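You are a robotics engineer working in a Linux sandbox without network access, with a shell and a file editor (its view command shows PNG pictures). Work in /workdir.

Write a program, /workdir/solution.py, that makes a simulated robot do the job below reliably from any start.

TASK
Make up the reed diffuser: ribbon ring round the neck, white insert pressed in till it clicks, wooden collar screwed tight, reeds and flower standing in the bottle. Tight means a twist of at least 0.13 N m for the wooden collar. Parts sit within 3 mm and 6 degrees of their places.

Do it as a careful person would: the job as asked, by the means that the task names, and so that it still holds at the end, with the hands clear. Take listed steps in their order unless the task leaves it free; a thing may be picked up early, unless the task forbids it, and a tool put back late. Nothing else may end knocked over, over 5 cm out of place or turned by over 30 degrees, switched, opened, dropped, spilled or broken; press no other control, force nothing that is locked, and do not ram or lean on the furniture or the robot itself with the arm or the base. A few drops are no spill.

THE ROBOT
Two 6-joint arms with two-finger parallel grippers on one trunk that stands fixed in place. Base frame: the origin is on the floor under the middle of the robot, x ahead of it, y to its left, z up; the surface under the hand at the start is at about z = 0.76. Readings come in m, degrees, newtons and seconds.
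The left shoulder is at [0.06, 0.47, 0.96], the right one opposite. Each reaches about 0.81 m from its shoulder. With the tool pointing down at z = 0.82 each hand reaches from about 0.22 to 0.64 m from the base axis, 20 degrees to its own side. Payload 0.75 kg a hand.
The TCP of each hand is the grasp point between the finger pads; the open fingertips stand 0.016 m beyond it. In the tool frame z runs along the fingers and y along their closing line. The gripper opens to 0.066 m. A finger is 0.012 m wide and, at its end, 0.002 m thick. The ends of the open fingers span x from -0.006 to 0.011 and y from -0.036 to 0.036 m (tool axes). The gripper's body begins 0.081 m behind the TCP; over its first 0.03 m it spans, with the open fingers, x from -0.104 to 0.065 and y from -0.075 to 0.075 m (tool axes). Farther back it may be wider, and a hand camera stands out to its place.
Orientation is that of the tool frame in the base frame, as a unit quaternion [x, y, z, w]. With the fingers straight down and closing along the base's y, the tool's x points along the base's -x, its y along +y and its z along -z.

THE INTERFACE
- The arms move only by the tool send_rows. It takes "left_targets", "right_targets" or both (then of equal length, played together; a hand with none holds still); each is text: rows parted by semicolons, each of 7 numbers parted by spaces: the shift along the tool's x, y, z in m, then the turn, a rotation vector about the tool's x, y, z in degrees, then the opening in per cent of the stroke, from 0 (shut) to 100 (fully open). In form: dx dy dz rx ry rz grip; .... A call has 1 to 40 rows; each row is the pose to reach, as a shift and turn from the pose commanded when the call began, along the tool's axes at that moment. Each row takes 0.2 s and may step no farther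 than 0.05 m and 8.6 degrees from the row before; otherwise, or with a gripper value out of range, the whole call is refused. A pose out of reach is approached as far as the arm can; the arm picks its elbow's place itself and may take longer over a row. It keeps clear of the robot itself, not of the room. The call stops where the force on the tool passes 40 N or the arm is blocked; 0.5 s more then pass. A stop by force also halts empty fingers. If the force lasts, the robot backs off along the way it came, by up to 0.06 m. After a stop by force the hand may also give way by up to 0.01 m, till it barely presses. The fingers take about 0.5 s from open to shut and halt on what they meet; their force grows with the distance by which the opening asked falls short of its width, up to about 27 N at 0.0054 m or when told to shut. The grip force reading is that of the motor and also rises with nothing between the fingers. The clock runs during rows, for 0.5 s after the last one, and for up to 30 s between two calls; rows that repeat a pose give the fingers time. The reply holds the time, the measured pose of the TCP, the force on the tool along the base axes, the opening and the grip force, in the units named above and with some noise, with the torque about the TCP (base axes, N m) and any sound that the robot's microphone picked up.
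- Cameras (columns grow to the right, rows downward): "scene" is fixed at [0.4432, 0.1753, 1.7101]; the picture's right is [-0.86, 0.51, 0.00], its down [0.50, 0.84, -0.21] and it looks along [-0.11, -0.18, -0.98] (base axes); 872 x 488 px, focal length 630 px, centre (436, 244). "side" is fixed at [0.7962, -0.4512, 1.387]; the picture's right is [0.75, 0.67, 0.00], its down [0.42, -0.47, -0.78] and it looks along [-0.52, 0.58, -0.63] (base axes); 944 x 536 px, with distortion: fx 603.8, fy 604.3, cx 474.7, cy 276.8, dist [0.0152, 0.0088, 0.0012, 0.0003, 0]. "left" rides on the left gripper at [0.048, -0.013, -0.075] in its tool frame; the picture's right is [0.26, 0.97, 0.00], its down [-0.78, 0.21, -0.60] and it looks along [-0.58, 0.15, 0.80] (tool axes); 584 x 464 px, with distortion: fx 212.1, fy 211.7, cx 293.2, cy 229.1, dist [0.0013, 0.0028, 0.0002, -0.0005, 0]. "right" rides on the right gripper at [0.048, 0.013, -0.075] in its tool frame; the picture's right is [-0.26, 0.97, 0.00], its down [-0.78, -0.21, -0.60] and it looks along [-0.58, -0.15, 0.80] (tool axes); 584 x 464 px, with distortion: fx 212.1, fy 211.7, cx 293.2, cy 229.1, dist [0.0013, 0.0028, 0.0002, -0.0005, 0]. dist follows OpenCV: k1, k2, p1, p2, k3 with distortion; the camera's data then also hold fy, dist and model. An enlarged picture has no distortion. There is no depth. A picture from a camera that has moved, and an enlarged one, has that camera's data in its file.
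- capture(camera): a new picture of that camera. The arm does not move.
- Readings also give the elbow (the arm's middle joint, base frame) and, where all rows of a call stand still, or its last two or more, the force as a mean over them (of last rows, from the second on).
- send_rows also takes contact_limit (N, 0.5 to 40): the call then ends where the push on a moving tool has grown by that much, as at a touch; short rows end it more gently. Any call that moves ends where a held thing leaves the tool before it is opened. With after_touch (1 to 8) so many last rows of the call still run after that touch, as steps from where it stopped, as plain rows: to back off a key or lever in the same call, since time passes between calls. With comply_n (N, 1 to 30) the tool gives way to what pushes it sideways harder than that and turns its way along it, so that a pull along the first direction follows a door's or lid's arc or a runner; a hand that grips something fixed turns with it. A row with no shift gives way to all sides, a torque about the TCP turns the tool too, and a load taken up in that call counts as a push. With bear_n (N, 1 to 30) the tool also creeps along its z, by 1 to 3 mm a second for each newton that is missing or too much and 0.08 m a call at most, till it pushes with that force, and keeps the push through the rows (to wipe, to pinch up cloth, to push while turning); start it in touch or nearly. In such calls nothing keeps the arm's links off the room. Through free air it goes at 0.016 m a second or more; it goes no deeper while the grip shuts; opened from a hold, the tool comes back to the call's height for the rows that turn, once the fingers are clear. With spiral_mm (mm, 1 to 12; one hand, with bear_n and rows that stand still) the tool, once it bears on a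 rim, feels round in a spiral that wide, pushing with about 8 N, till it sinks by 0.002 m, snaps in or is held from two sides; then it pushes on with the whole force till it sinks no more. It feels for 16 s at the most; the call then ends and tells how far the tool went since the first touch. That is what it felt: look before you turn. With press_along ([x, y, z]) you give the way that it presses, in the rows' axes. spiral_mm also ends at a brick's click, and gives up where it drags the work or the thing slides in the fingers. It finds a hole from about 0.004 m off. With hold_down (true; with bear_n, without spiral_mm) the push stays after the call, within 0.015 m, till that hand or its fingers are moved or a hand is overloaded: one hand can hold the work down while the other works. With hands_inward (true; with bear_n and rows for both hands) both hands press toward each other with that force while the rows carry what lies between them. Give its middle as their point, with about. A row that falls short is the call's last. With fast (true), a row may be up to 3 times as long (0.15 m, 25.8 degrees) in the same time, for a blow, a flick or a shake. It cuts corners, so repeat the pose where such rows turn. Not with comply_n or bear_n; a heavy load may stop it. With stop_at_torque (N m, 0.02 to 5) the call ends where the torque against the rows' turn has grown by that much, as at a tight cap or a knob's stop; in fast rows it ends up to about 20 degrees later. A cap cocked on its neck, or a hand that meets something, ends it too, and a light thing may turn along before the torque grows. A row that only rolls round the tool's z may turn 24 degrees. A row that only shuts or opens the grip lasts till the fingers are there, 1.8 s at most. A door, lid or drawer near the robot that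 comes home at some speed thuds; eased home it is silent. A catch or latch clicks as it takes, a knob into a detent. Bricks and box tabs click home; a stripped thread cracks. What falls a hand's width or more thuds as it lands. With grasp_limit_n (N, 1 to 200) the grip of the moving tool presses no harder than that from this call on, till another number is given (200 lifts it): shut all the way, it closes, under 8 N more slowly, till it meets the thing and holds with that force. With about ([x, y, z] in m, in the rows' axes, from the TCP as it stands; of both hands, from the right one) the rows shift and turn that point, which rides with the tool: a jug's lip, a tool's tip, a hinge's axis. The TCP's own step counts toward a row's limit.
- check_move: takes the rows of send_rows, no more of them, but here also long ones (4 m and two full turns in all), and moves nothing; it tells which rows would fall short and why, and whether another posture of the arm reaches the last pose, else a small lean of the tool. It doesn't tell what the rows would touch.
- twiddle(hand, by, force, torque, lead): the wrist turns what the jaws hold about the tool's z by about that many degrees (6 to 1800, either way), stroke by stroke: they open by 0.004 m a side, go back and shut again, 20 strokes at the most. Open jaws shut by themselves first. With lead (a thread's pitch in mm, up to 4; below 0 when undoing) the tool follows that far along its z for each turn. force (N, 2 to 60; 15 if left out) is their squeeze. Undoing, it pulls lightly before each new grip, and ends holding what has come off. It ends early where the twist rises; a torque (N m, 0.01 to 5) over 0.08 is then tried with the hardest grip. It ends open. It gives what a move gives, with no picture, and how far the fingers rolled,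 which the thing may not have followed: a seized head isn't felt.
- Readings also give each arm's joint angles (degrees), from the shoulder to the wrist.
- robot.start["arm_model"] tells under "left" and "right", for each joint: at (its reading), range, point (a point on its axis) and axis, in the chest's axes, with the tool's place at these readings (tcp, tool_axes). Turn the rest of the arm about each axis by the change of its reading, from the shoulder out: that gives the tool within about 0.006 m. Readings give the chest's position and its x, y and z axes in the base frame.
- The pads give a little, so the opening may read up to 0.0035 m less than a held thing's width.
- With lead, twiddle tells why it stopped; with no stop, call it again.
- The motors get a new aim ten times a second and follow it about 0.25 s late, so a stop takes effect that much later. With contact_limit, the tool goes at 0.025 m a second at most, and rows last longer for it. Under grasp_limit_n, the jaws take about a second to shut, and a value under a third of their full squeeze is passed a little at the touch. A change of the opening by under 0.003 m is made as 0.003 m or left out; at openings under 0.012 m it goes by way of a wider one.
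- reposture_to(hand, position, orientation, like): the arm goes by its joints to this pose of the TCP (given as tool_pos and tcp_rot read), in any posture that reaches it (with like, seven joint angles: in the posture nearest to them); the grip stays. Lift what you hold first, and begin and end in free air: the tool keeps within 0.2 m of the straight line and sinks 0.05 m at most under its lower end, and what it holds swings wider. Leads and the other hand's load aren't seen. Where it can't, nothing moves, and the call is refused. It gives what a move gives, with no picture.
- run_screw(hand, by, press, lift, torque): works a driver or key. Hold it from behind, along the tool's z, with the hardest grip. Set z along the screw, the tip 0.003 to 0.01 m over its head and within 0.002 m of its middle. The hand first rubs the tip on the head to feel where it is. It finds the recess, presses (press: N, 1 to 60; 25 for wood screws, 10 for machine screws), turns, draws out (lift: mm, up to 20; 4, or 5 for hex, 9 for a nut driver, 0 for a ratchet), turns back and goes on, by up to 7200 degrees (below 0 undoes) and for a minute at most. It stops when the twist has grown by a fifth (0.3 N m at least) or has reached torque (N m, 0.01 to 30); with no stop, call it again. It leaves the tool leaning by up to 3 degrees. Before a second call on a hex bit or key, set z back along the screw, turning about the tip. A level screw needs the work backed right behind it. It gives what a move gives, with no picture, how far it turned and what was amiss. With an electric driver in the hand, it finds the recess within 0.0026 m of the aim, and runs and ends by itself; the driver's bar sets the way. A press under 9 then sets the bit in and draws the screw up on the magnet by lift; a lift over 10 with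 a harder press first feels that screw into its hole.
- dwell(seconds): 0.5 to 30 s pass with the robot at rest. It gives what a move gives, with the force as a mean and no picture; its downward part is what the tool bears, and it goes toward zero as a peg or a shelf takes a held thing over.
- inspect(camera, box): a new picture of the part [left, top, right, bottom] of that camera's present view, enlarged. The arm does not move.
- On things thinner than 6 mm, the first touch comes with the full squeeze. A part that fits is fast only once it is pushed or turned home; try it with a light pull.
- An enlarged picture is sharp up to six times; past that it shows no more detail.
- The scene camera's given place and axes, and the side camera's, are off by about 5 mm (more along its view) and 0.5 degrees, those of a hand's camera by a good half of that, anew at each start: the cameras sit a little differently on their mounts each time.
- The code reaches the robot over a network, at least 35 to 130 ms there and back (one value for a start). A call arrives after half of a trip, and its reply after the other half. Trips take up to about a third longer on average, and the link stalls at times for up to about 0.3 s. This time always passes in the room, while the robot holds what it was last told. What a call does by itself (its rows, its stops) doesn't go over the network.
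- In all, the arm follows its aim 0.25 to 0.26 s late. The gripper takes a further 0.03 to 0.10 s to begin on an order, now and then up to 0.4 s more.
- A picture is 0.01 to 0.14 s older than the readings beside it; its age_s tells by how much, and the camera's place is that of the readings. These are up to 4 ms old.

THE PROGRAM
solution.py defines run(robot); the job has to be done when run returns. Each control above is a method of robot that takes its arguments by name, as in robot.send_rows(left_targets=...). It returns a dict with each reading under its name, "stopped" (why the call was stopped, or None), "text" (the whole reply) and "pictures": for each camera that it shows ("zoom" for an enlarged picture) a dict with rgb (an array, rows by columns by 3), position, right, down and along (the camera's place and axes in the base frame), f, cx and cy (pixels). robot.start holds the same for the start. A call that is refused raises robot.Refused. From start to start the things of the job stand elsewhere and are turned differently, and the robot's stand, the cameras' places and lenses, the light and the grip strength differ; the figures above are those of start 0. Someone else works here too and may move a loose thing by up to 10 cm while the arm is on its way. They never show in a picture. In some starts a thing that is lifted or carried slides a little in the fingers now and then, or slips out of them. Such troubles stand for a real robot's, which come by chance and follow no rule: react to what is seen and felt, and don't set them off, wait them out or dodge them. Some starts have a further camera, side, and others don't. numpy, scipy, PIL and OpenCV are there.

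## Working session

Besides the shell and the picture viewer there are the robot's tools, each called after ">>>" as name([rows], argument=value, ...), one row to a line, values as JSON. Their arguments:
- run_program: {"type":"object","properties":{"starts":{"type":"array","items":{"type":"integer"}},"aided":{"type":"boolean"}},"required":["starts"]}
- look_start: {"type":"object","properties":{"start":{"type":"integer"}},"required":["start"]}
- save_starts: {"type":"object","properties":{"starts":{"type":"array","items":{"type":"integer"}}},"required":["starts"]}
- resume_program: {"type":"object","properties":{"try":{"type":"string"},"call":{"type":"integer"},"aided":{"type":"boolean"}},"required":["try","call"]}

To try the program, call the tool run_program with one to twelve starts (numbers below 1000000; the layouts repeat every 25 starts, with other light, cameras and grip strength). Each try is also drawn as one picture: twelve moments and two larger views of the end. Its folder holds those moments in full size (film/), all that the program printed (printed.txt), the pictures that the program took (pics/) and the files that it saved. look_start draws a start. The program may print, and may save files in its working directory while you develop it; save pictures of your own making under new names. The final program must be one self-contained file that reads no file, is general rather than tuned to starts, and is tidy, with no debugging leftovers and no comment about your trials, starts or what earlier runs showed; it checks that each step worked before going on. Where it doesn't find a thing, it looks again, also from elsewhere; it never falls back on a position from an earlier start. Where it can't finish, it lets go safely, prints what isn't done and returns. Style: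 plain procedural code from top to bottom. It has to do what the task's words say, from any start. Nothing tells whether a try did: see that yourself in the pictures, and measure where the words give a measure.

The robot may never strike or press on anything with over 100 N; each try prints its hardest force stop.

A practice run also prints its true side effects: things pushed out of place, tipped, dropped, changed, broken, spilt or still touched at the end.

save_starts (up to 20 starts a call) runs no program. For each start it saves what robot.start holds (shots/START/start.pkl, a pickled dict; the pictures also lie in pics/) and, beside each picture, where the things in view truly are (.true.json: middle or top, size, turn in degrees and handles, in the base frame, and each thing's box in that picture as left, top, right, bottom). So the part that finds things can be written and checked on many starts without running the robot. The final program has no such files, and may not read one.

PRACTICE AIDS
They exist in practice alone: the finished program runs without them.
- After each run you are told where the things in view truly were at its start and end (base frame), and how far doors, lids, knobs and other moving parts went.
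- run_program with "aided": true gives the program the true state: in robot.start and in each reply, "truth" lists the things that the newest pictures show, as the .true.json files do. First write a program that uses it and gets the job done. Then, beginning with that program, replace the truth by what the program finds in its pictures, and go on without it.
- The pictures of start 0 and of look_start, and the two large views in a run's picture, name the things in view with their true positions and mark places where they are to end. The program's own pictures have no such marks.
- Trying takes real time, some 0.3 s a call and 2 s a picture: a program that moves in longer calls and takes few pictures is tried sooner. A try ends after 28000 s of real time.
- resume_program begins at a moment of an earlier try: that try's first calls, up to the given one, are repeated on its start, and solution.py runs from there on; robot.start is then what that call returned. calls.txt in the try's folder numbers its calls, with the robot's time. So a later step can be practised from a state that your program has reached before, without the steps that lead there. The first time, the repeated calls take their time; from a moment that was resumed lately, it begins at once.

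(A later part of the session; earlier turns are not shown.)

```bash
cd /workdir && cat src/p4_plan.py src/p6_parts.py
```

```text
# ---------------------------------------------------------------- keeping clear

# Everything is modelled as beads: rows of x, y, z and radius.
BENCH_FRONT, BENCH_TOP = 0.185, 0.84


def beads(points, radius):
    points = np.atleast_2d(points)
    return np.c_[points, np.broadcast_to(radius, len(points))]


def box_beads(low, high, radius):
    inset = 0.75 * radius
    spans = [np.linspace(a + inset, b - inset, int((b - a - 2 * inset) / (1.4 * radius)) + 2) for a, b in zip(low, high)]
    return beads(np.stack(np.meshgrid(*spans), axis=-1).reshape(-1, 3), radius)


def placed(shape, place, axes):
    return np.c_[place + shape[:, :3] @ axes.T, shape[:, 3]]


GRIPPER_BODY = np.vstack([
    box_beads([-0.033, -0.075, -0.122], [0.029, 0.075, -0.083], 0.016),
    beads([[x, y, z] for x, z in ((-0.100, -0.115), (-0.076, -0.127), (-0.050, -0.124)) for y in (-0.009, 0.009)], 0.017),
    beads([[0.053, y, -0.084] for y in (-0.013, 0.013)], 0.013),
    beads(line(-0.145 * Z, -0.205 * Z, 3), 0.042)])
# A finger's sections along the tool's z: z, least and most x, thickness.
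FINGER = [(0.0135, -0.006, 0.006, 0.004), (0.008, -0.007, 0.008, 0.006), (0.001, -0.009, 0.011, 0.009),
          (-0.009, -0.013, 0.015, 0.014), (-0.022, -0.018, 0.020, 0.020), (-0.040, -0.025, 0.027, 0.028),
          (-0.064, -0.028, 0.030, 0.032)]
SHAPES = {
    "ring": np.vstack([beads(circle(0.017, 0.0045, 14), 0.005), beads(BOW[1::4], 0.006)]),
    "insert": np.vstack([beads(circle(0.008, 0.008, 8), 0.006), beads(circle(0.006, 0.005, 6), 0.006)]),
    "collar": np.vstack([beads(circle(0.013, z, 10), 0.008) for z in (0.006, 0.018)]),
    "bottle": np.vstack([beads(line(0.018 * Z, 0.076 * Z, 6), 0.0255), beads(line(0.095 * Z, 0.110 * Z, 3), 0.015)]),
    "block": box_beads(-BLOCK / 2 * [1, 1, 0], BLOCK * [0.5, 0.5, 1], 0.015),
    "reed": beads(line(0 * Z, REED * Z, 22), 0.003),
    "flower": np.vstack([beads(line(0 * Z, STEM * Z, 22), 0.003), beads((STEM + HEAD / 2) * Z, 0.022)]),
    "bag": beads(line(0.07 * Z, 0.27 * Z, 6), 0.075),
}


def finger_beads(opening):
    return np.array([(x, side * (opening + thick) / 2, z, thick / 2) for z, least, most, thick in FINGER for side in (-1, 1)
                     for x in np.linspace(least + thick / 2, most - thick / 2, 3)])


def hand_beads(opening, load=None):
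    shape = [finger_beads(opening), GRIPPER_BODY]
    if load is not None:
        shape.append(placed(SHAPES[load.name], load.place, load.axes))
    return np.vstack(shape)


def arm_beads(arm, joints, hand):
    """Bead centres of the whole arm for a batch of postures, and their radii."""
    elbow, wrist, place, axes = links(arm, joints)
    shares = np.linspace(0, 1, 7)[:, None]
    centres = np.concatenate([place[:, None] + hand[:, :3] @ np.swapaxes(axes, 1, 2),
                              wrist[:, None] + shares * (elbow - wrist)[:, None],
                              elbow[:, None] + shares[1:4] * (arm.shoulder - elbow)[:, None]], axis=1)
    return centres, np.r_[hand[:, 3], np.full(10, 0.045)]


def arm_now(arm, joints=None):
    joints = arm.joints if joints is None else joints
    centres, radii = arm_beads(arm, joints[None], hand_beads(arm.opening, arm.load))
    return np.c_[centres[0], radii]


def other_arm(cell, arm):
    return cell.arms[arm is cell.arms[0]]


def thing_beads(things):
    return np.vstack([placed(SHAPES[thing.name], thing.place, thing.axes) for thing in things] + [beads(-Z, 0)])


def obstacles(cell, arm, but=(), other=True):
    """The beads of all things that an arm has to keep clear of, with the other arm's if asked."""
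    shapes = [thing_beads([thing for key, thing in cell.things.items() if key not in but])]
    return np.vstack(shapes + ([arm_now(other_arm(cell, arm))] if other else []))


def clearance(arm, joints, hand, avoid, spare=0.0, table=True):
    """The least gap between the arm and the room for each posture; the fingers may be spare nearer the table."""
    gaps = np.full(len(joints), -1.0)
    usable = np.flatnonzero(range_left(joints) > -8)
    for first in range(0, len(usable), 60):
        batch = usable[first:first + 60]
        centres, radii = arm_beads(arm, joints[batch], hand)
        flat, others = (centres.reshape(-1, 3) - arm.shoulder).astype(np.float32), (avoid[:, :3] - arm.shoulder).astype(np.float32)
        squares = np.sum(flat ** 2, axis=1)[:, None] + np.sum(others ** 2, axis=1) - 2 * flat @ others.T
        things = (np.sqrt(np.abs(squares)) - avoid[:, 3].astype(np.float32)).min(axis=1).reshape(len(batch), -1)
        top = centres[..., 2] - TABLE + spare * np.r_[hand[:, 2] > -0.03, np.zeros(10)] + (not table)
        bench = np.maximum(centres[..., 0] - BENCH_FRONT, centres[..., 2] - BENCH_TOP)
        gaps[batch] = (np.minimum(np.minimum(things, top), bench) - radii).min(axis=1)
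    return gaps


def path_is_clear(arm, corners, hand, avoid, margin, end_gaps):
    """Whether a joint path keeps the margin, or nearly the gaps that its ends have."""
    path = np.vstack([line(a, b, int(np.abs(b - a).max() / 2) + 2) for a, b in zip(corners, corners[1:])])
    along = np.r_[0, np.cumsum(norm(np.diff(links(arm, path)[2], axis=0)))]
    needed = np.minimum(margin, np.minimum(end_gaps[0] + 0.15 * along, end_gaps[1] + 0.15 * (along[-1] - along))) - 0.003
    return all(np.all(clearance(arm, path[k::4], hand, avoid) >= needed[k::4]) for k in (2, 0, 1, 3))


def travel(cell, arm, goal, margin=0.03, pace=1.0, but=()):
    """Move to a posture along a clear path: straight in the joints if it can be, else by raised corners."""
    hand, avoid = hand_beads(arm.opening, arm.load), obstacles(cell, arm, but)
    end_gaps = clearance(arm, np.array([arm.aim, goal]), hand, avoid)
    if arm.adrift and end_gaps[0] > 0.025:
        anchor(cell, arm)
    ends = np.array([arm.aim, goal])
    for attempt in range(150):
        corners = ends
        if attempt:
            size = min(6 + 1.5 * attempt, 60)
            change = size * (RAISE * cell.random.uniform(0, 1, (2, 1)) + cell.random.normal(0, min(0.03 * attempt, 0.4), (2, 6)))
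            corners = np.insert(ends, 1, np.clip(ends + change, LOWEST, HIGHEST), axis=0)
        if path_is_clear(arm, corners, hand, avoid, margin * (1 - attempt / 400), end_gaps):
            for index in (2, 1)[:len(corners) - 2]:
                shorter = np.delete(corners, index, axis=0)
                if path_is_clear(arm, shorter, hand, avoid, margin, end_gaps):
                    corners = shorter
            dbg("   travel", arm.side, attempt, len(corners), np.round(goal), np.round(end_gaps, 3))  #DBG
            return follow(cell, arm, paced(arm, corners, pace))
    raise RuntimeError(f"the {arm.side} arm finds no clear path")


def rest_posture(arm):
    return joints_for(arm, np.array([0.33, 1.06 * arm.shoulder[1], 1.12]), tool_axes(0, 20))


def park(cell, arm):
    if np.abs(arm.aim - rest_posture(arm)).max() > 8:
        travel(cell, arm, rest_posture(arm))


# ---------------------------------------------------------------- taking and setting down the round parts

# How each part is held: its width, the grip force, the height on it where the pads' middle line
# crosses its axis, and the height of the fingers' lowest corner.
GRASP = {"ring": Record(width=0.040, force=12, height=0.007, floor=0.002),
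         "insert": Record(width=0.026, force=200, height=0.012, floor=0.005),
         "collar": Record(width=0.039, force=200, height=0.016, floor=0.006),
         "bottle": Record(width=0.026, force=200, height=0.111, floor=0.103)}
BEARINGS = np.arange(0, 360, 15.0)
ON_BOTTLE = ("bottle", "ring", "insert", "collar")


def grip_point(name, lean):
    """The point of the tool that goes to a part's axis."""
    grasp, lean = GRASP[name], np.radians(lean)
    return (FINGERTIP - (grasp.height - grasp.floor - 0.006 * np.sin(lean)) / np.cos(lean)) * Z


def raised(arm, joints, height):
    """The posture in which the shoulder alone has lifted the TCP by a height."""
    return landing(arm, joints, 0 * Z, links(arm, joints)[2][2] + height)


def merits(cell, arm, point, place, axes, hand, but=(), spare=0.03):
    """For each way to turn the tool: the posture that has its point at place, and from 0 to 1 how well it suits."""
    joints = joints_for(arm, place - axes @ point, axes)
    merit = np.minimum(range_left(joints) / 6, range_left(joints + 10 * RAISE) / 2)
    avoid = obstacles(cell, arm, but, other=False)
    for rise in (0, 3, 6, 9):
        able = merit > 0
        gap = clearance(arm, joints[able] + rise * RAISE, hand, avoid, spare)
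        merit[able] = np.minimum(merit[able], (gap - 0.002) / 0.016)
    return joints, np.minimum(merit, 1)


def awkwardness(joints):
    return 0.0015 * np.abs(joints[..., 3]) + 0.0005 * np.abs(joints[..., 5])


def best_pose(cell, arm, point, place, axes, hand, but=(), allowed=True):
    joints, merit = merits(cell, arm, point, place, axes, hand, but)
    score = np.where((merit > 0) & allowed, 1 + merit - awkwardness(joints), -9)
    best = np.argmax(score)
    return Record(arm=arm, point=point, axes=axes[best], joints=joints[best], score=score[best])


def plan_carry(cell, name, goal, but=()):
    """The best hand and lean to take a part and to hold it over a goal; None if no hand can do both."""
    thing, grasp, plans = cell.things[name], GRASP[name], []
    hand = hand_beads(min(grasp.width + 0.022, STROKE))
    for lean in (0, 10, 20, 30, 40, 50):
        axes, point = tool_axes(BEARINGS, lean), grip_point(name, lean)
        beside_bow = np.abs(axes[:, :, 1] @ thing.axes[:, 1]) < 0.55 if name == "ring" else True
        for arm in cell.arms:
            plan = best_pose(cell, arm, point, thing.place + grasp.height * Z, axes, hand, (name,), beside_bow)
            if plan.score > 0:
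                plan.score = min(plan.score, best_pose(cell, arm, point, goal + grasp.height * Z, axes, hand, (name,) + but).score)
                plan.score -= 0.008 * lean
                plans.append(plan)
    plans = [plan for plan in plans if plan.score > 0]
    return max(plans, key=lambda plan: plan.score, default=None)


def go_over(cell, arm, joints, height):
    """Bring a hand to stand some height over a posture, with the other arm out of the way."""
    park(cell, other_arm(cell, arm))
    travel(cell, arm, raised(arm, joints, height))


def look_at_part(cell, arm, name):
    """Measure a part on the table with a hand's camera; gives how far it is from where it was thought to be."""
    thing = cell.things[name]
    top = STACK[name][-1][2] * Z
    for spare, radius in ((0.04, 0.012), (0.5, 0.12)):
        view = look(cell, arm, thing.place + [0 * top, top], spare)
        found = locate(cell, view, name, thing.place, radius)
        if found:
            set_thing(cell, on_table(view, found))
            return norm(cell.things[name].place - thing.place)
    raise RuntimeError(f"the {name} isn't where it was")


def holding(arm):
    width = GRASP[arm.load.name].width
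    return width - 0.006 < arm.opening < width + 0.004


def take(cell, name, plan):
    """Grasp a part that stands on the table, and lift it."""
    arm, grasp = plan.arm, GRASP[name]
    set_grip(cell, arm, grasp.width + 0.022)
    go_over(cell, arm, plan.joints, 0.06)
    if look_at_part(cell, arm, name) > 0.01:
        raise RuntimeError(f"the {name} has been moved")
    for height in (0.03, 0):
        place = cell.things[name].place + grasp.height * Z
        line_up(cell, arm, plan.point, place, plan.axes, 0.0012)
        if not lower(cell, arm, plan.point, place[2] + height, 0.004 if height else 0.0012):
            raise RuntimeError(f"the hand doesn't get down to the {name}")
        if not height:
            break
        if look_at_part(cell, arm, name) > 0.005:
            raise RuntimeError(f"the {name} has been moved")
    dbg("   at grasp", (point_now(arm, plan.point) - place) * 1000, place)  #DBG
    set_grip(cell, arm, 0, grasp.force)
    hold(arm, cell.things.pop(name))
    arm.load.place[1] -= (arm.load.place + grasp.height * arm.load.axes[:, 2])[1]
    dbg("   opening", arm.opening)  #DBG
    if not holding(arm):
        raise RuntimeError(f"the hand missed the {name}")
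    lift(cell, arm, 0.05)


def lift(cell, arm, height):
    joints = exact_joints(arm)
    shift_joints(cell, arm, raised(arm, joints, height + 0.015) - joints, 0.6)


def measure_load(cell, arm):
    """See how a hand holds its part, which may have slid or swung between the fingers."""
    thing, grasp = carried(arm), GRASP[arm.load.name]
    pinch, closing = thing.place + grasp.height * thing.axes[:, 2], tool_pose(arm)[1][:, 1]
    view = look(cell, arm, pinch, 0.012 + 0.5 * grasp.width)
    edges_of, best = shaded_outline if thing.name == "insert" else outline, None
    for degrees in (0, 12, -12, 24, -24, 36, -36):
        swung = spin(np.radians(degrees) * closing)
        found = Record(name=thing.name, place=pinch + swung @ (thing.place - pinch), axes=swung @ thing.axes)
        for reach, lean in ((0.004, 8.0), (0.001, 4.0)):
            found = refit(cell, view, found, reach=reach, slack=(0.004,) * 3, lean=lean, edges_of=edges_of)
        if best is None or found.match > best.match + 0.03:
            best = found
        if best.match > 0.8:
            break
    dbg("   load", round(best.match, 2), np.round((best.place - thing.place) * 1000, 1), np.round(best.axes[:2, 2] * 57.3, 1))  #DBG
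    dbg_compare(best)  #DBG
    if not holding(arm) or not best.good:
        raise RuntimeError(f"the {thing.name} has slipped in the fingers")
    hold(arm, best)


def measure_bottle(cell, arm):
    """Measure the bottle closely, from a hand that is over it."""
    bottle = cell.things["bottle"]
    view = look(cell, arm, bottle.place + [0.06 * Z, (MOUTH + 0.01) * Z], 0.03)
    screens = others_than(cell, "bottle")
    found = refit(cell, view, bottle, screens, reach=0.002, slack=(0.002, 0.002, 0.001), lean=0.3, edges_of=rim_outline)
    if found.count:
        found = refit(cell, view, found, screens, reach=0.0007, slack=(0.002,) * 3, lean=0.3, edges_of=rim_outline)
    dbg("   bottle", round(found.match, 2))  #DBG
    dbg_compare(found)  #DBG
    if not found.good:
        raise RuntimeError("the bottle isn't where it was")
    return found.place + MOUTH * found.axes[:, 2]


def upright(arm, bearings=BEARINGS):
    """The ways to turn a tool so that its load stands upright."""
    return turn(2, bearings) @ turn(1, 180) @ swing(arm.load.axes[:, 2], -Z)


def over_neck(cell, arm, tolerance):
    """Bring the part in a hand just over the bottle's mouth, lined up with it. Gives the mouth's place."""
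    name = arm.load.name
    mouth = cell.things["bottle"].place + MOUTH * Z
    plan = best_pose(cell, arm, arm.load.place, mouth, upright(arm), hand_beads(STROKE), ("bottle", "ring", "insert"))
    if plan.score < 0:
        raise RuntimeError(f"the hand can't hold the {name} over the bottle")
    go_over(cell, arm, plan.joints, 0.055)
    look_at_part(cell, arm, "bottle")
    for height in (0.025, 0.008, None):
        mouth = measure_bottle(cell, arm)
        measure_load(cell, arm)
        axes = swing(plan.axes @ arm.load.axes[:, 2], Z) @ plan.axes
        line_up(cell, arm, arm.load.place, mouth, axes, 0.001 if height else tolerance)
        if height:
            lower(cell, arm, arm.load.place, mouth[2] + height, 0.003)
    return mouth


def release(cell, arm, width):
    set_grip(cell, arm, width)
    cell.things[arm.load.name], arm.load = carried(arm), None
```

```bash
cd /workdir && cat src/p7_hold.py src/p8_insert.py dev/dbg.py dev/x16.py; ls runs | tail -3; ls runs/042_start0
```

```text
# ---------------------------------------------------------------- holding the bottle for the other hand

HOLD_POINT = 0.005 * Z
# Side grasps on the bottle's body: the tool's lean and roll, and the height of the grasp.
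HOLDS = [(70, 180, 0.078), (65, 180, 0.068), (60, 180, 0.057), (80, 0, 0.064), (72, 0, 0.050)]


def hold_plans(cell, arm, place):
    """The ways in which an arm can come in from the side and hold a bottle that stands at a place."""
    lean, roll, height, bearing = np.array([hold + (bearing,) for hold in HOLDS for bearing in np.arange(0, 360, 10)]).T
    axes, hand = tool_axes(bearing, lean, roll), hand_beads(STROKE)
    grasp = place + height[:, None] * Z - axes @ HOLD_POINT
    avoid = obstacles(cell, arm, ON_BOTTLE, other=False)
    merit, postures = np.ones(len(axes)), []
    for back, up in ((0, 0), (0.03, 0.02), (0.06, 0.02)):
        joints = joints_for(arm, grasp - back * turn(2, bearing)[..., 0] + up * Z, axes)
        merit = np.minimum(merit, range_left(joints) / 6)
        able = merit > 0
        merit[able] = np.minimum(merit[able], (clearance(arm, joints[able], hand, avoid, table=False) - 0.004) / 0.016)
        postures.append(joints)
    return [Record(arm=arm, axes=axes[k], height=height[k], joints=postures[0][k], entry=postures[2][k],
                   merit=merit[k] - awkwardness(postures[0][k])) for k in np.flatnonzero(merit > 0)]


def gaps_to_holder(arm, joints, hand, holding):
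    holder = holding.arm
    centres, radii = arm_beads(holder, holding.joints[None], hand_beads(0.048))
    return clearance(arm, joints, hand, np.c_[centres[0], radii], table=False)


def plan_screwing(cell, arm, place):
    """How a hand can turn the collar of a bottle at a place while the other holds it; None if it can't."""
    point, hand = 0.006 * Z, hand_beads(0.050)
    axes = tool_axes(BEARINGS, 0)
    joints, merit = merits(cell, arm, point, place + 0.122 * Z, axes, hand, ON_BOTTLE)
    order = np.argsort(joints[:, 5] * arm.mirror[5])
    joints, merit, axes, best = joints[order], merit[order], axes[order], None
    if merit.max() <= 0:
        return None
    for holding in hold_plans(cell, other_arm(cell, arm), place):
        both = np.minimum(merit, (gaps_to_holder(arm, joints, hand, holding) - 0.002) / 0.012)
        strokes = np.lib.stride_tricks.sliding_window_view(both, 7).min(axis=1)
        k = np.argmax(strokes)
        score = min(strokes[k], 1) + holding.merit
        if strokes[k] > 0 and (best is None or score > best.score):
            best = Record(arm=arm, holding=holding, joints=joints[k], axes=axes[k], score=score, stroke=strokes[k])
    return best


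def hold_bottle(cell, holding):
    """Come in from the side and take hold of the bottle's body."""
    arm, bottle = holding.arm, cell.things["bottle"]
    set_grip(cell, arm, STROKE)
    travel(cell, arm, holding.entry)
    found = refit(cell, look(cell, arm), bottle, others_than(cell, "bottle"), reach=0.008, lean=1.0)
    found = refit(cell, look(cell, arm), found, others_than(cell, "bottle"), reach=0.002, lean=1.0)
    dbg("   side view", found.match, (found.place - bottle.place) * 1000)  #DBG
    if not found.good or norm(found.place - bottle.place) > 0.012:
        raise RuntimeError("the bottle isn't where it was")
    place = np.r_[found.place[:2], TABLE + holding.height]
    slide(cell, arm, place + 0.015 * Z - point_now(arm, HOLD_POINT))
    line_up(cell, arm, HOLD_POINT, place, holding.axes, 0.002, skew=0.8)
    lower(cell, arm, HOLD_POINT, place[2], 0.003)
    set_grip(cell, arm, 0)
    dbg("   hold", arm.opening, (point_now(arm, HOLD_POINT) - place) * 1000, tool_pose(arm)[1][2, 1] * 57.3)  #DBG
    if not 0.042 < arm.opening < 0.051:
        raise RuntimeError("the hand missed the bottle")


# ---------------------------------------------------------------- the insert

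# The plug has 0.2 mm of play in the bore, less than the arm can aim. Tilted, its low edge goes in first and finds the wall.
TILT, PLUG = 15.0, 0.01003


def waist_bearings(arm, place):
    """Bearings of the tool at which its fingers close about the way that the waist moves them."""
    return heading(place - arm.shoulder) + np.array([-24, -12, 0, 12, 24, 156, 204])


def low_edge(arm, axes):
    """The point of the tool at the lowest edge of the tilted plug, and the level direction in which that edge lies."""
    up = axes @ arm.load.axes[:, 2]
    return arm.load.place + PLUG * unit(up * up[2] - Z) @ axes, unit(up * [1, 1, 0])


def tilt_over_neck(cell, arm):
    """Hold the insert, tilted along the fingers' closing line, with its low edge over the rim."""
    mouth = cell.things["bottle"].place + MOUTH * Z
    level = upright(arm, waist_bearings(arm, mouth))
    tilts = spin(np.radians(TILT) * np.vstack([sign * unit(np.cross(Z, level[..., 1])) for sign in (1, -1)]))
    plan = best_pose(cell, arm, arm.load.place, mouth, tilts @ np.vstack([level, level]), hand_beads(0.04), ON_BOTTLE)
    if plan.score < 0:
        raise RuntimeError("the hand can't hold the insert over the bottle")
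    up = plan.axes @ arm.load.axes[:, 2]
    go_over(cell, arm, plan.joints, 0.055)
    look_at_part(cell, arm, "bottle")
    for height in (0.028, 0.012):
        mouth = measure_bottle(cell, arm)
        measure_load(cell, arm)
        axes = swing(plan.axes @ arm.load.axes[:, 2], up) @ plan.axes
        edge, low = low_edge(arm, axes)
        line_up(cell, arm, edge, mouth + 0.008 * low, axes, 0.0012)
        lower(cell, arm, edge, mouth[2] + height, 0.003)
    lower(cell, arm, edge, mouth[2] + 0.004, 0.004)
    sink(cell, arm, edge, mouth[2] + 0.003)


def tipped(bottle, shift):
    """The bottle, tipped over the edge of its foot so that its mouth has moved by shift."""
    rotation, pivot = spin(np.cross(Z, shift) / MOUTH), bottle.place + STACK["bottle"][0][0] * unit(shift)
    return Record(name="bottle", place=pivot + rotation @ (bottle.place - pivot), axes=rotation @ bottle.axes)


def follows(cell, arm, mouth, shift):
    """Whether the bottle's mouth has come along by a shift, rather than stayed."""
    bottle = Record(name="bottle", place=mouth - MOUTH * Z, axes=np.eye(3))
    view = look(cell, arm, mouth - [0.05 * Z, 0 * Z], 0.035)
    fits = [refit(cell, view, guess, others_than(cell, "bottle"), reach=0.0015, slack=(0.001,) * 3, lean=1.0, edges_of=rim_outline)
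            for guess in (bottle, tipped(bottle, shift))]
    best = max(fits, key=lambda found: found.count)
    moved = (best.place + MOUTH * best.axes[:, 2] - mouth) @ unit(shift)
    dbg("   follows", [round(f.match, 2) for f in fits], round(moved * 1000, 1), round(norm(shift) * 1000, 1))  #DBG
    return moved > max(norm(shift) - 0.0025, 0.002)


def hook_into_bore(cell, arm):
    """Dip the plug's low edge into the bore, a little deeper each time, till it draws the bottle along."""
    edge, low = low_edge(arm, tool_pose(arm)[1])
    mouth = measure_bottle(cell, arm)
    inside = mouth + 0.008 * low
    for _ in range(5):
        miss = inside - point_at(arm, landing(arm, exact_joints(arm), edge, mouth[2]), edge)
        dbg_where(cell, arm, "trim", edge, low, mouth)  #DBG
        if abs(miss @ np.cross(Z, low)) < 0.0005 and norm(miss) < 0.0012:
            break
        wrist_turn(cell, arm, edge, 0 * Z, 0.8 * miss, 20)
    for depth in (0.0008, 0.0017, 0.0026, 0.0035):
        if not sink(cell, arm, edge, mouth[2] - depth):
            break
        dbg_where(cell, arm, "dip", edge, low, mouth)  #DBG
        swivel(cell, arm, edge, mouth + 0.018 * low - point_now(arm, edge))
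        dbg_where(cell, arm, "swept", edge, low, mouth)  #DBG
        if follows(cell, arm, mouth, ((point_now(arm, edge) - mouth) @ low - PLUG) * low):
            return mouth
        swivel(cell, arm, edge, inside - 0.001 * low - point_now(arm, edge))
    raise RuntimeError("the insert doesn't find the bore")


def right_in_bore(cell, arm, mouth):
    """Turn the hooked insert upright, which sinks it into the bore, and let the bottle back onto its foot."""
    edge, low = low_edge(arm, tool_pose(arm)[1])
    sink(cell, arm, edge, point_now(arm, edge)[2] - 0.001)
    for _ in range(5):
        wrist_turn(cell, arm, edge, np.radians(2) * np.cross(low, Z), 0.5 * (mouth + 0.0165 * low - point_now(arm, edge)))
        dbg_where(cell, arm, "turn", edge, low, mouth)  #DBG
    sink(cell, arm, edge, mouth[2] - 0.0045)
    swivel(cell, arm, edge, mouth + 0.010 * low - point_now(arm, edge))
    dbg_where(cell, arm, "back", edge, low, mouth)  #DBG
import pickle as _pk, time as _time
np.set_printoptions(precision=4,suppress=True,linewidth=220)
_OUT=open('out.txt','w'); _VIEWS=[]; _ST=Record(t=0,truth={},calls=0,reeds=[],joints=False)
_N={'ribbon ring':'ring','neck insert':'insert','wooden collar':'collar','diffuser bottle':'bottle','reed block':'block','wood flower':'flower'}
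def dbg(*a): print('%6.1f c%d'%(_ST.t,_ST.calls),*a,file=_OUT,flush=True)
def _truth(r):
    if 'truth' in r:
        reeds=[]
        for t in r['truth']:
            if t['name']=='reed': reeds.append(t)
            if t['name'] in _N: _ST.truth[_N[t['name']]]=t
        if reeds: _ST.reeds=reeds
def dbg_wrap(robot):
    _truth(robot.start)
    def wrap(name):
        f=getattr(robot,name)
        def g(**k):
            r=f(**k); _ST.calls+=1; _truth(r); _ST.t=r.get('time_s',_ST.t); return r
        return g
    return Record(start=robot.start,Refused=robot.Refused,**{n:wrap(n) for n in('send_rows','capture','inspect','reposture_to','twiddle','dwell')})
def dbg_reply(cell,arm,r):
    extra=[l for l in r['text'].split('\n') if not l.startswith(('left_','right_','chest','right joints','left joints','truth','time_s'))]
    if _ST.joints: dbg('      J',arm.side[0],'aim',np.round(arm.aim,2),'lag',np.round(exact_joints(arm)-arm.aim,2),'p',np.round(tool_pose(arm)[0]*1000,1),'F',arm.force,'T',np.array(r[arm.side+'_wrist_torque']),'o',arm.opening)
    if extra: dbg('   TEXT',arm.side,' | '.join(extra)[:400])
def true_place(name):
    t=_ST.truth.get(name)
    if t is None: return None
    c=np.array(t['centre'],float)
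    if name=='ring': c=c+turn(2,t['yaw'])@[0,0.003,0]
    return c-Z*t['size'][2]/2
def dbg_true(*names):
    for n in names:
        if n=='reed': dbg('   TRUE reeds',[(t['centre'],t['tilt']) for t in _ST.reeds])
        elif n in _ST.truth: dbg('   TRUE',n,true_place(n) if n!='flower' else _ST.truth[n]['centre'],'yaw',_ST.truth[n]['yaw'],'tilt',_ST.truth[n]['tilt'])
def dbg_look(cell,v):
    v.index=len(_VIEWS); v.fits=[]
    a=v.arm
    _VIEWS.append(dict(t=_ST.t,call=_ST.calls,image=np.round(v.image*v.white).astype('u1'),white=v.white,eye=v.eye,axes=v.axes,focal=v.focal,centre=v.centre,size=v.size,screens=v.screens,
        cam=a.side if a else 'scene',tool=tool_pose(a) if a else None,opening=a.opening if a else None,fits=v.fits,truth=dict(_ST.truth),reeds=list(_ST.reeds),things={k:dict(name=t.name,place=t.place,axes=t.axes) for k,t in cell.things.items()}))
def dbg_fit(cell,v,f):
    v.fits.append({k:x for k,x in vars(f).items() if k in('name','place','axes','match','count','debug','good')})
def dbg_calibration(cell,res):
    e=[(t.place-true_place(k))[:2]*1000 for k,t in cell.things.items() if k in LANDMARKS and true_place(k) is not None]
    dbg('   calib n',len(res),'res',np.percentile(norm(res),[50,90,100]).round(1),'err',np.round(e,1).tolist())
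def dbg_state(cell):
    return dict(arms=[vars(a) for a in cell.arms],cell={k:v for k,v in vars(cell).items() if k not in('robot','arms','sightings')})
def dbg_mark(cell,tag):
    r=cell.robot; cell.robot=None
    _pk.dump(cell,open('cell_%s_%d.pkl'%(tag,_ST.calls),'wb')); cell.robot=r; dbg('MARK',tag)
def dbg_end():
    for v in _VIEWS:
        v['image']=cv2.imencode('.png',v['image'],[cv2.IMWRITE_PNG_COMPRESSION,1])[1]
    _pk.dump(_VIEWS,open('views.pkl','wb'))
def dbg_compare(f):
    t=_ST.truth.get(f.name)
    if t and f.name in('insert','bottle','collar'): dbg('   CMP',f.name,np.round((f.place+f.axes[:,2]*STACK[f.name][-1][2]/2-t['centre'])*1000,1),round(angle_between(f.axes[:,2],Z),1),t['tilt'])
def dbg_where(cell,arm,t,edge,low,mouth):
    d=point_now(arm,edge)-mouth
    if _ST.truth: look(cell,arm,mouth,0.035)
    dbg('  ',t,np.round(1000*np.array([d@low,d@np.cross(Z,low),d[2]]),1),round(angle_between(carried(arm).axes[:,2],Z),1),*[(_ST.truth[k]['tilt'],_ST.truth[k]['centre'][2]) for k in('insert','bottle') if k in _ST.truth])
def job(cell):
    arm,right=cell.arms; cell.things['ring'].axes=turn(2,-45)
    for k in range(5):
        try: tilt_over_neck(cell,arm); mouth=hook_into_bore(cell,arm); right_in_bore(cell,arm,mouth)
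        except RuntimeError as e: dbg('ERR',e)
        if k<4: lift(cell,arm,0.04)
    release(cell,arm,arm.opening+0.004); look(cell,arm); dbg_true('insert','bottle'); lift(cell,arm,0.04); dbg_mark(cell,'in')
040_start0
041_start0
042_start0
calls.txt
cell_press_440.pkl
cell_pressed_463.pkl
film
film.png
out.txt
pics
printed.txt
solution.py
views.pkl
```

```bash
cd /workdir && cat src/p2_vision.py
```

```text
# ---------------------------------------------------------------- pictures

# Colour channels, on pictures scaled so that the cloth is (1, 1, 1).
LIGHT, GREEN, PINK, YELLOW = np.array([[1 / 3, 1 / 3, 1 / 3], [0, 1, 0], [1, -2, 1], [0.5, 0.5, -1]])


def make_view(picture, eye, axes, white=None):
    """A distortion-free picture, balanced on the cloth, with the camera's place and axes."""
    rgb = picture["rgb"].astype(np.float32)
    focal = np.array([picture["f"], picture.get("fy", picture["f"])])
    centre = np.array([picture["cx"], picture["cy"]]) - 0.5
    if "dist" in picture:
        matrix = np.array([[focal[0], 0, centre[0]], [0, focal[1], centre[1]], [0, 0, 1]])
        rgb = cv2.undistort(rgb, matrix, np.asarray(picture["dist"], float))
    if white is None:
        pixels = rgb[::3, ::3].reshape(-1, 3)
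        blue = pixels[:, 2]
        white = np.median(pixels[blue >= 0.7 * np.percentile(blue, 95)], axis=0)
    return Record(image=rgb / white.astype(np.float32), white=white, eye=eye, axes=axes,
                  focal=focal, centre=centre, size=np.array(rgb.shape[1::-1]))


def project(view, points):
    local = (points - view.eye) @ view.axes
    return local[..., :2] / np.maximum(local[..., 2:], 1e-4) * view.focal + view.centre


def ray(view, pixels):
    flat = (pixels - view.centre) / view.focal
    return unit(np.concatenate([flat, np.ones_like(flat[..., :1])], axis=-1) @ view.axes.T)


def in_view(view, pixels, border=2):
    return np.all((pixels >= border) & (pixels <= view.size - 1 - border), axis=-1)


def sample(image, pixels, outside=0.0):
    """Picture values at an array of pixels of any shape."""
    shape = pixels.shape[:-1]
    grid = np.clip(pixels, -1e4, 1e4).astype(np.float32).reshape(shape[0], -1, 2)
    values = cv2.remap(image, grid, None, cv2.INTER_LINEAR, borderValue=(outside,) * 3)
    return values.reshape(shape + image.shape[2:])


def ramp(value, low, high):
    return np.clip((value - low) / (high - low), 0, 1).astype(np.float32)


def colour_masks(image):
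    """How much each pixel looks like each material, from 0 to 1."""
    log = np.log(np.maximum(image, 0) + 0.03)
    red, yellow = log[..., 0] - log[..., 1], log[..., 1] - log[..., 2]
    light = image.mean(axis=-1)
    lit = ramp(light, 0.10, 0.16)
    return Record(
        light=light,
        ribbon=ramp(red - yellow, 1.0, 1.5) * lit,
        liquid=ramp(red - yellow, 0.25, 0.4) * ramp(red - yellow, 1.5, 1.1) * ramp(yellow, 0.12, 0.04) * lit,
        pine=ramp(yellow, 0.10, 0.2) * ramp(light, 0.42, 0.55) * ramp(red - yellow, 0.1, 0.0),
        walnut=ramp(red + yellow, 0.15, 0.3) * ramp(yellow, -0.02, 0.06) * ramp(light, 0.62, 0.5),
        cloth=ramp(np.hypot(red, yellow), 0.2, 0.12) * ramp(light, 0.4, 0.55),
        white=ramp(np.hypot(red, yellow), 0.16, 0.1) * ramp(light, 0.6, 0.9),
        dark=ramp(light, 0.65, 0.4))


# ---------------------------------------------------------------- finding things roughly

GRID = 0.0015


def table_grid(low=(0.12, -0.48), high=(0.72, 0.48)):
    x, y = np.meshgrid(np.arange(low[0], high[0], GRID), np.arange(low[1], high[1], GRID), indexing="ij")
    return np.stack([x, y, np.zeros_like(x)], axis=-1)


def level_masks(view, grid, z):
    """The colour masks of a view, laid out on the level plane at height z."""
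    return colour_masks(sample(view.image, project(view, grid + z * Z), outside=0.0))


def kernel_points(reach):
    steps = np.arange(-round(reach / GRID), round(reach / GRID) + 1) * GRID
    return np.stack(np.meshgrid(steps, steps, indexing="ij"), axis=-1)


def mean_under(mask, kernel):
    kernel = kernel.astype(np.float32)
    return cv2.filter2D(mask, -1, kernel / kernel.sum(), borderType=cv2.BORDER_CONSTANT)


def band(mask, inner, outer):
    """Mean of a mask over the annulus round each place."""
    radius = norm(kernel_points(outer))
    return mean_under(mask, (radius >= inner) & (radius <= outer))


def peaks(score, least, count):
    """Indices of the best separate maxima of a score map."""
    score, found = score.copy(), []
    while len(found) < count and score.max() > least:
        i, j = np.unravel_index(np.argmax(score), score.shape)
        found.append((i, j))
        score[max(i - 12, 0):i + 13, max(j - 12, 0):j + 13] = -1
    return found


def spot(view, name, grid, base=TABLE):
    """Likely poses of a thing that stands on the plane at height base, best first."""
    yaw = np.zeros(grid.shape[:2])
    if name == "ring":
        m = level_masks(view, grid, base + 0.005).ribbon
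        score = band(m, 0.015, 0.0195) - band(m, 0, 0.008) - band(m, 0.028, 0.034)
    elif name == "insert":
        m = level_masks(view, grid, base + 0.013)
        rim = band(m.white, 0.008, 0.012)
        hole = band(m.light, 0, 0.005) / np.maximum(band(m.light, 0.008, 0.012), 0.1)
        score = rim ** 2 * ramp(hole, 0.9, 0.45) * (1 - band(m.dark, 0.017, 0.024))
    elif name == "collar":
        m = level_masks(view, grid, base + 0.024)
        score = band(m.pine, 0.011, 0.018) * band(m.dark, 0, 0.007) - band(m.pine, 0.032, 0.038)
    elif name == "bottle":
        masks = [level_masks(view, grid, base + z).liquid for z in (0.02, 0.04, 0.06)]
        score = np.mean([band(m, 0, 0.018) - band(m, 0.034, 0.044) for m in masks], axis=0)
    else:
        m = level_masks(view, grid, base + 0.8 * BLOCK[2])
        yaws, scores = np.arange(0, 180, 7.5), []
        for a in yaws:
            beyond = np.max(np.abs(kernel_points(0.095) @ turn(2, a)[:2, :2]) - BLOCK[:2] / 2, axis=-1)
            scores.append(mean_under(m.walnut, beyond < 0) * mean_under(m.cloth, (beyond > 0.004) & (beyond < 0.016)))
        score, yaw = np.max(scores, axis=0), yaws[np.argmax(scores, axis=0)]
    return [Record(name=name, place=grid[k] + base * Z, axes=turn(2, yaw[k]), score=float(score[k]))
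            for k in peaks(score, 0.2, 3)]


# ---------------------------------------------------------------- fitting outlines

def crosses(eye, points, cylinders, reach):
    """Whether the sight lines to the points, up to reach times as far, pass through a cylinder."""
    d = points - eye
    a, b = np.maximum(np.sum(d[:, :2] ** 2, axis=1), 1e-12), d[:, :2] @ eye[:2]
    dz = np.where(np.abs(d[:, 2]) < 1e-9, 1e-9, d[:, 2])
    hit = np.zeros(len(points), bool)
    for radius, bottom, top in cylinders:
        root = b * b - a * (eye[:2] @ eye[:2] - (radius - 3e-5) ** 2)
        half = np.sqrt(np.maximum(root, 0))
        t0, t1 = (bottom + 3e-5 - eye[2]) / dz, (top - 3e-5 - eye[2]) / dz
        enter = np.maximum((-b - half) / a, np.minimum(t0, t1))
        leave = np.minimum(np.minimum((half - b) / a, np.maximum(t0, t1)), reach)
        hit |= (root > 0) & (enter < leave) & (leave > 0)
    return hit


def contour(points, tangents, inward, channel, least, full, either=False):
    """Edge points that are higher in a colour channel on their inward side (or on either), by least to full."""
    rows = np.ones((len(points), 1))
    return np.hstack([points, rows * tangents, rows * inward, rows * channel, rows * least, rows * full, rows * either])


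def round_edge(points, sign, *colour):
    out = unit(points * [1, 1, 0])
    return contour(points, np.cross(Z, out), -sign * out, *colour)


def silhouette(eye, cylinders, *colour):
    """The outline of a stack of cylinders against what lies behind it."""
    parts = []
    for radius, bottom, top in cylinders:
        for z in (bottom, top):
            rim = circle(radius, z, 96)
            rim = rim[~crosses(eye, rim, cylinders, np.inf)]
            parts.append(round_edge(rim, 1, *colour))
        if norm(eye[:2]) > radius * 1.02:
            spread = np.degrees(np.arccos(radius / norm(eye[:2])))
            for side in (-1, 1):
                out = turn(2, heading(eye) + side * spread)[:, 0]
                count = max(int((top - bottom) / 0.002), 3)
                edge = line(radius * out + bottom * Z, radius * out + top * Z, count)[1:-1]
                parts.append(contour(edge[~crosses(eye, edge, cylinders, np.inf)], Z, -out, *colour))
    return np.vstack(parts)


def near_side(eye, rim, least=0.0):
    return rim[unit(rim[:, :2]) @ unit(eye[:2]) > least]


def through(eye, rim, z, radius):
    """The points of a rim whose sight lines pass inside the circle of that radius at height z."""
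    t = (z - eye[2]) / (rim[:, 2:] - eye[2])
    return rim[norm((eye + t * (rim - eye))[:, :2]) < radius]


def outline(name, eye):
    """The edges of a thing that show from an eye, both in the thing's own frame."""
    if name == "block":
        return block_outline(eye)
    stack, top = STACK[name], STACK[name][-1][2]
    if name == "bottle":
        edges = silhouette(eye, stack, -GREEN, 0.025, 0.10)
        return edges[(edges[:, 2] < SHOULDER + 1e-4) | (edges[:, 2] > MOUTH - 1e-4)]
    hole = HOLE[name]
    if name == "ring":
        upper, lower = circle(hole, top - 0.001), circle(hole, 0.001)
        inner = np.vstack([through(eye, upper, 0.001, hole), through(eye, lower, top - 0.001, hole)])
        return np.vstack([silhouette(eye, stack, PINK, 0.12, 0.4), round_edge(inner, -1, PINK, 0.12, 0.4)])
    if name == "collar":
        mouth = circle(hole, top - 0.0015)
        mouth = through(eye, mouth, top, hole + 0.0015)
        return np.vstack([silhouette(eye, stack, YELLOW, 0.04, 0.2), round_edge(mouth, -1, LIGHT, 0.1, 0.6)])
    mouth = near_side(eye, through(eye, circle(hole, top - 0.001), top, hole + 0.001), -0.2)
    return np.vstack([round_edge(circle(0.0128, top, 96), 1, LIGHT, 0.03, 0.6), round_edge(mouth, -1, LIGHT, 0.1, 0.8)])


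def shaded_outline(name, eye):
    """The edges of the white insert in the shade of a hand, where it may be lighter or darker than what is behind."""
    colour, hole = (GREEN, 0.04, 0.25, True), HOLE[name]
    upper, lower = circle(hole, 0.0117, 96), circle(hole, 0.0, 96)
    inner = np.vstack([through(eye, upper, 0.0, hole), through(eye, lower, 0.0117, hole)])
    return np.vstack([silhouette(eye, STACK[name], *colour), round_edge(inner, -1, *colour)])


def rim_outline(name, eye):
    """The bottle's body and the whole rim of its mouth, which shows from close by."""
    body = outline(name, eye)
    return np.vstack([body[body[:, 2] < SHOULDER + 1e-4], round_edge(circle(0.0128, MOUTH, 120), 1, GREEN, 0.03, 0.15, True)])


def block_outline(eye):
    half, middle, parts = BLOCK / 2, BLOCK[2] / 2 * Z, []
    for k in range(3):
        i, j = (k + 1) % 3, (k + 2) % 3
        for si in (-1, 1):
            for sj in (-1, 1):
                offset = si * half[i] * np.eye(3)[i] + sj * half[j] * np.eye(3)[j]
                facing = (eye - middle - offset)[[i, j]] * [si, sj] > 0
                if facing[0] != facing[1]:
                    along = 0.92 * half[k] * np.eye(3)[k]
                    edge = line(middle + offset - along, middle + offset + along, int(BLOCK[k] / 0.003))
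                    parts.append(contour(edge, np.eye(3)[k], -unit(offset), -LIGHT, 0.12, 1.0))
    return np.vstack(parts)


def find_edges(view, points, tangents, inward, colours, reach, coarse):
    """Look across each contour point for its edge: normals, offsets in pixels, and which were found."""
    pixels = project(view, points)
    along = unit(project(view, points + 1e-4 * tangents) - pixels)
    normal = along[:, ::-1] * [1, -1]
    normal *= np.sign(np.sum(normal * (project(view, points + 1e-4 * inward) - pixels), axis=1))[:, None]
    steps = np.arange(-reach - 4, reach + 4.01, 0.5)
    strip = pixels[:, None, None] + steps[:, None, None] * normal[:, None, None] \
        + np.array([-1.0, 0, 1])[:, None] * along[:, None, None]
    rgb = sample(view.image, strip).mean(axis=2)
    value = np.einsum("nsc,nc->ns", rgb, colours[:, :3])
    least, full, either = colours[:, 3], colours[:, 4:5], colours[:, 5:] > 0
    if coarse:
        value = np.where(either, value, np.minimum(value, value.min(axis=1, keepdims=True) + 1.5 * full))
    slope = gaussian_filter1d(value, 1.8, axis=1, order=1) * 6
    slope = np.where(either, np.abs(slope), slope)
    crest = (slope >= np.roll(slope, 1, axis=1)) & (slope >= np.roll(slope, -1, axis=1)) & (np.abs(steps) <= reach)
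    merit = crest * np.minimum(slope, full) * np.exp(-0.5 * (steps / reach) ** 2)
    best, rows = np.clip(np.argmax(merit, axis=1), 7, len(steps) - 8), np.arange(len(points))
    a, b, c = slope[rows, best - 1], slope[rows, best], slope[rows, best + 1]
    offset = steps[best] + 0.25 * np.clip((c - a) / np.maximum(2 * b - a - c, 1e-9), -1, 1)
    light = rgb.mean(axis=2)
    black = (light < 0.33) & (np.ptp(rgb, axis=2) < 0.08)
    brighter = colours[:, :3].sum(axis=1)
    hidden = np.where(brighter < -0.5, light[rows, best - 7] < 0.45,
                      black[rows, best - 7] & (brighter < 0.5) | black[rows, best + 7] & (colours[:, 0] > 0))
    usable = in_view(view, pixels, 5) & ~hidden
    return normal, offset, usable & crest[rows, best] & (b > 0.6 * least), usable


def fit(view, thing, reach=0.004, slack=(0.02, 0.02, 0.02), lean=5.0, edges_of=None, hidden=None):
    """Refine a thing's pose until its outline lies on the picture's edges.

    The pose may move by about slack and lean. The result tells which share of the visible
    outline was matched, and how sharply the picture fixes the pose.
    """
    place, axes = thing.place.copy(), thing.axes.copy()
    prior = np.diag(1 / np.r_[slack, np.radians([lean, lean, 10.0 if thing.name == "block" else 0.01])] ** 2)
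    result = Record(**{**vars(thing), "match": 0.0, "count": 0})
    for share in (1, 1, 0.6, 0.35, 0.2, 0, 0):
        edges = (edges_of or outline)(thing.name, (view.eye - place) @ axes)
        points = place + edges[:, :3] @ axes.T
        if hidden is not None:
            keep = ~hidden(points)
            edges, points = edges[keep], points[keep]
        if len(points) < 12:
            return result
        scale = view.focal[0] / np.median(norm(points - view.eye))
        width = max(round(share * reach * scale), 2)
        normal, offset, found, usable = find_edges(
            view, points, edges[:, 3:6] @ axes.T, edges[:, 6:9] @ axes.T, edges[:, 9:], width, share > 0.3)
        if found.sum() < 12:
            return result
        pixels = project(view, points)
        moves = [np.broadcast_to(e, points.shape) for e in np.eye(3)] + [np.cross(e, points - place) for e in axes.T]
        jacobian = np.stack([np.sum((project(view, points + 1e-5 * m) - pixels) * normal, axis=1) for m in moves], 1) / 1e-5
        gone = np.r_[place - thing.place, Rotation.from_matrix(thing.axes.T @ axes).as_rotvec()]
        step = np.zeros(6)
        for spread in np.array([1, 0.6, 0.4, 0.25, 0.25]) * max(width, 2.5):
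            weight = found / (1 + ((offset - jacobian @ step) / spread) ** 2) ** 2 / max(1.5, width / 2) ** 2
            sharp = jacobian.T @ (weight[:, None] * jacobian)
            step = np.linalg.solve(sharp + prior, jacobian.T @ (weight * offset) - prior @ gone)
        place, axes = place + step[:3], axes @ spin(step[3:])
    good = found & (np.abs(offset - jacobian @ step) < max(1.0, 0.00025 * scale))
    vars(result).update(place=place, axes=axes, match=good.sum() / max(usable.sum(), 0.5 * len(points)),
                        count=int(good.sum()), sharp=sharp)
    result.debug = (pixels, pixels + offset[:, None] * normal, good, usable, edges)  #DBG
    return result
```

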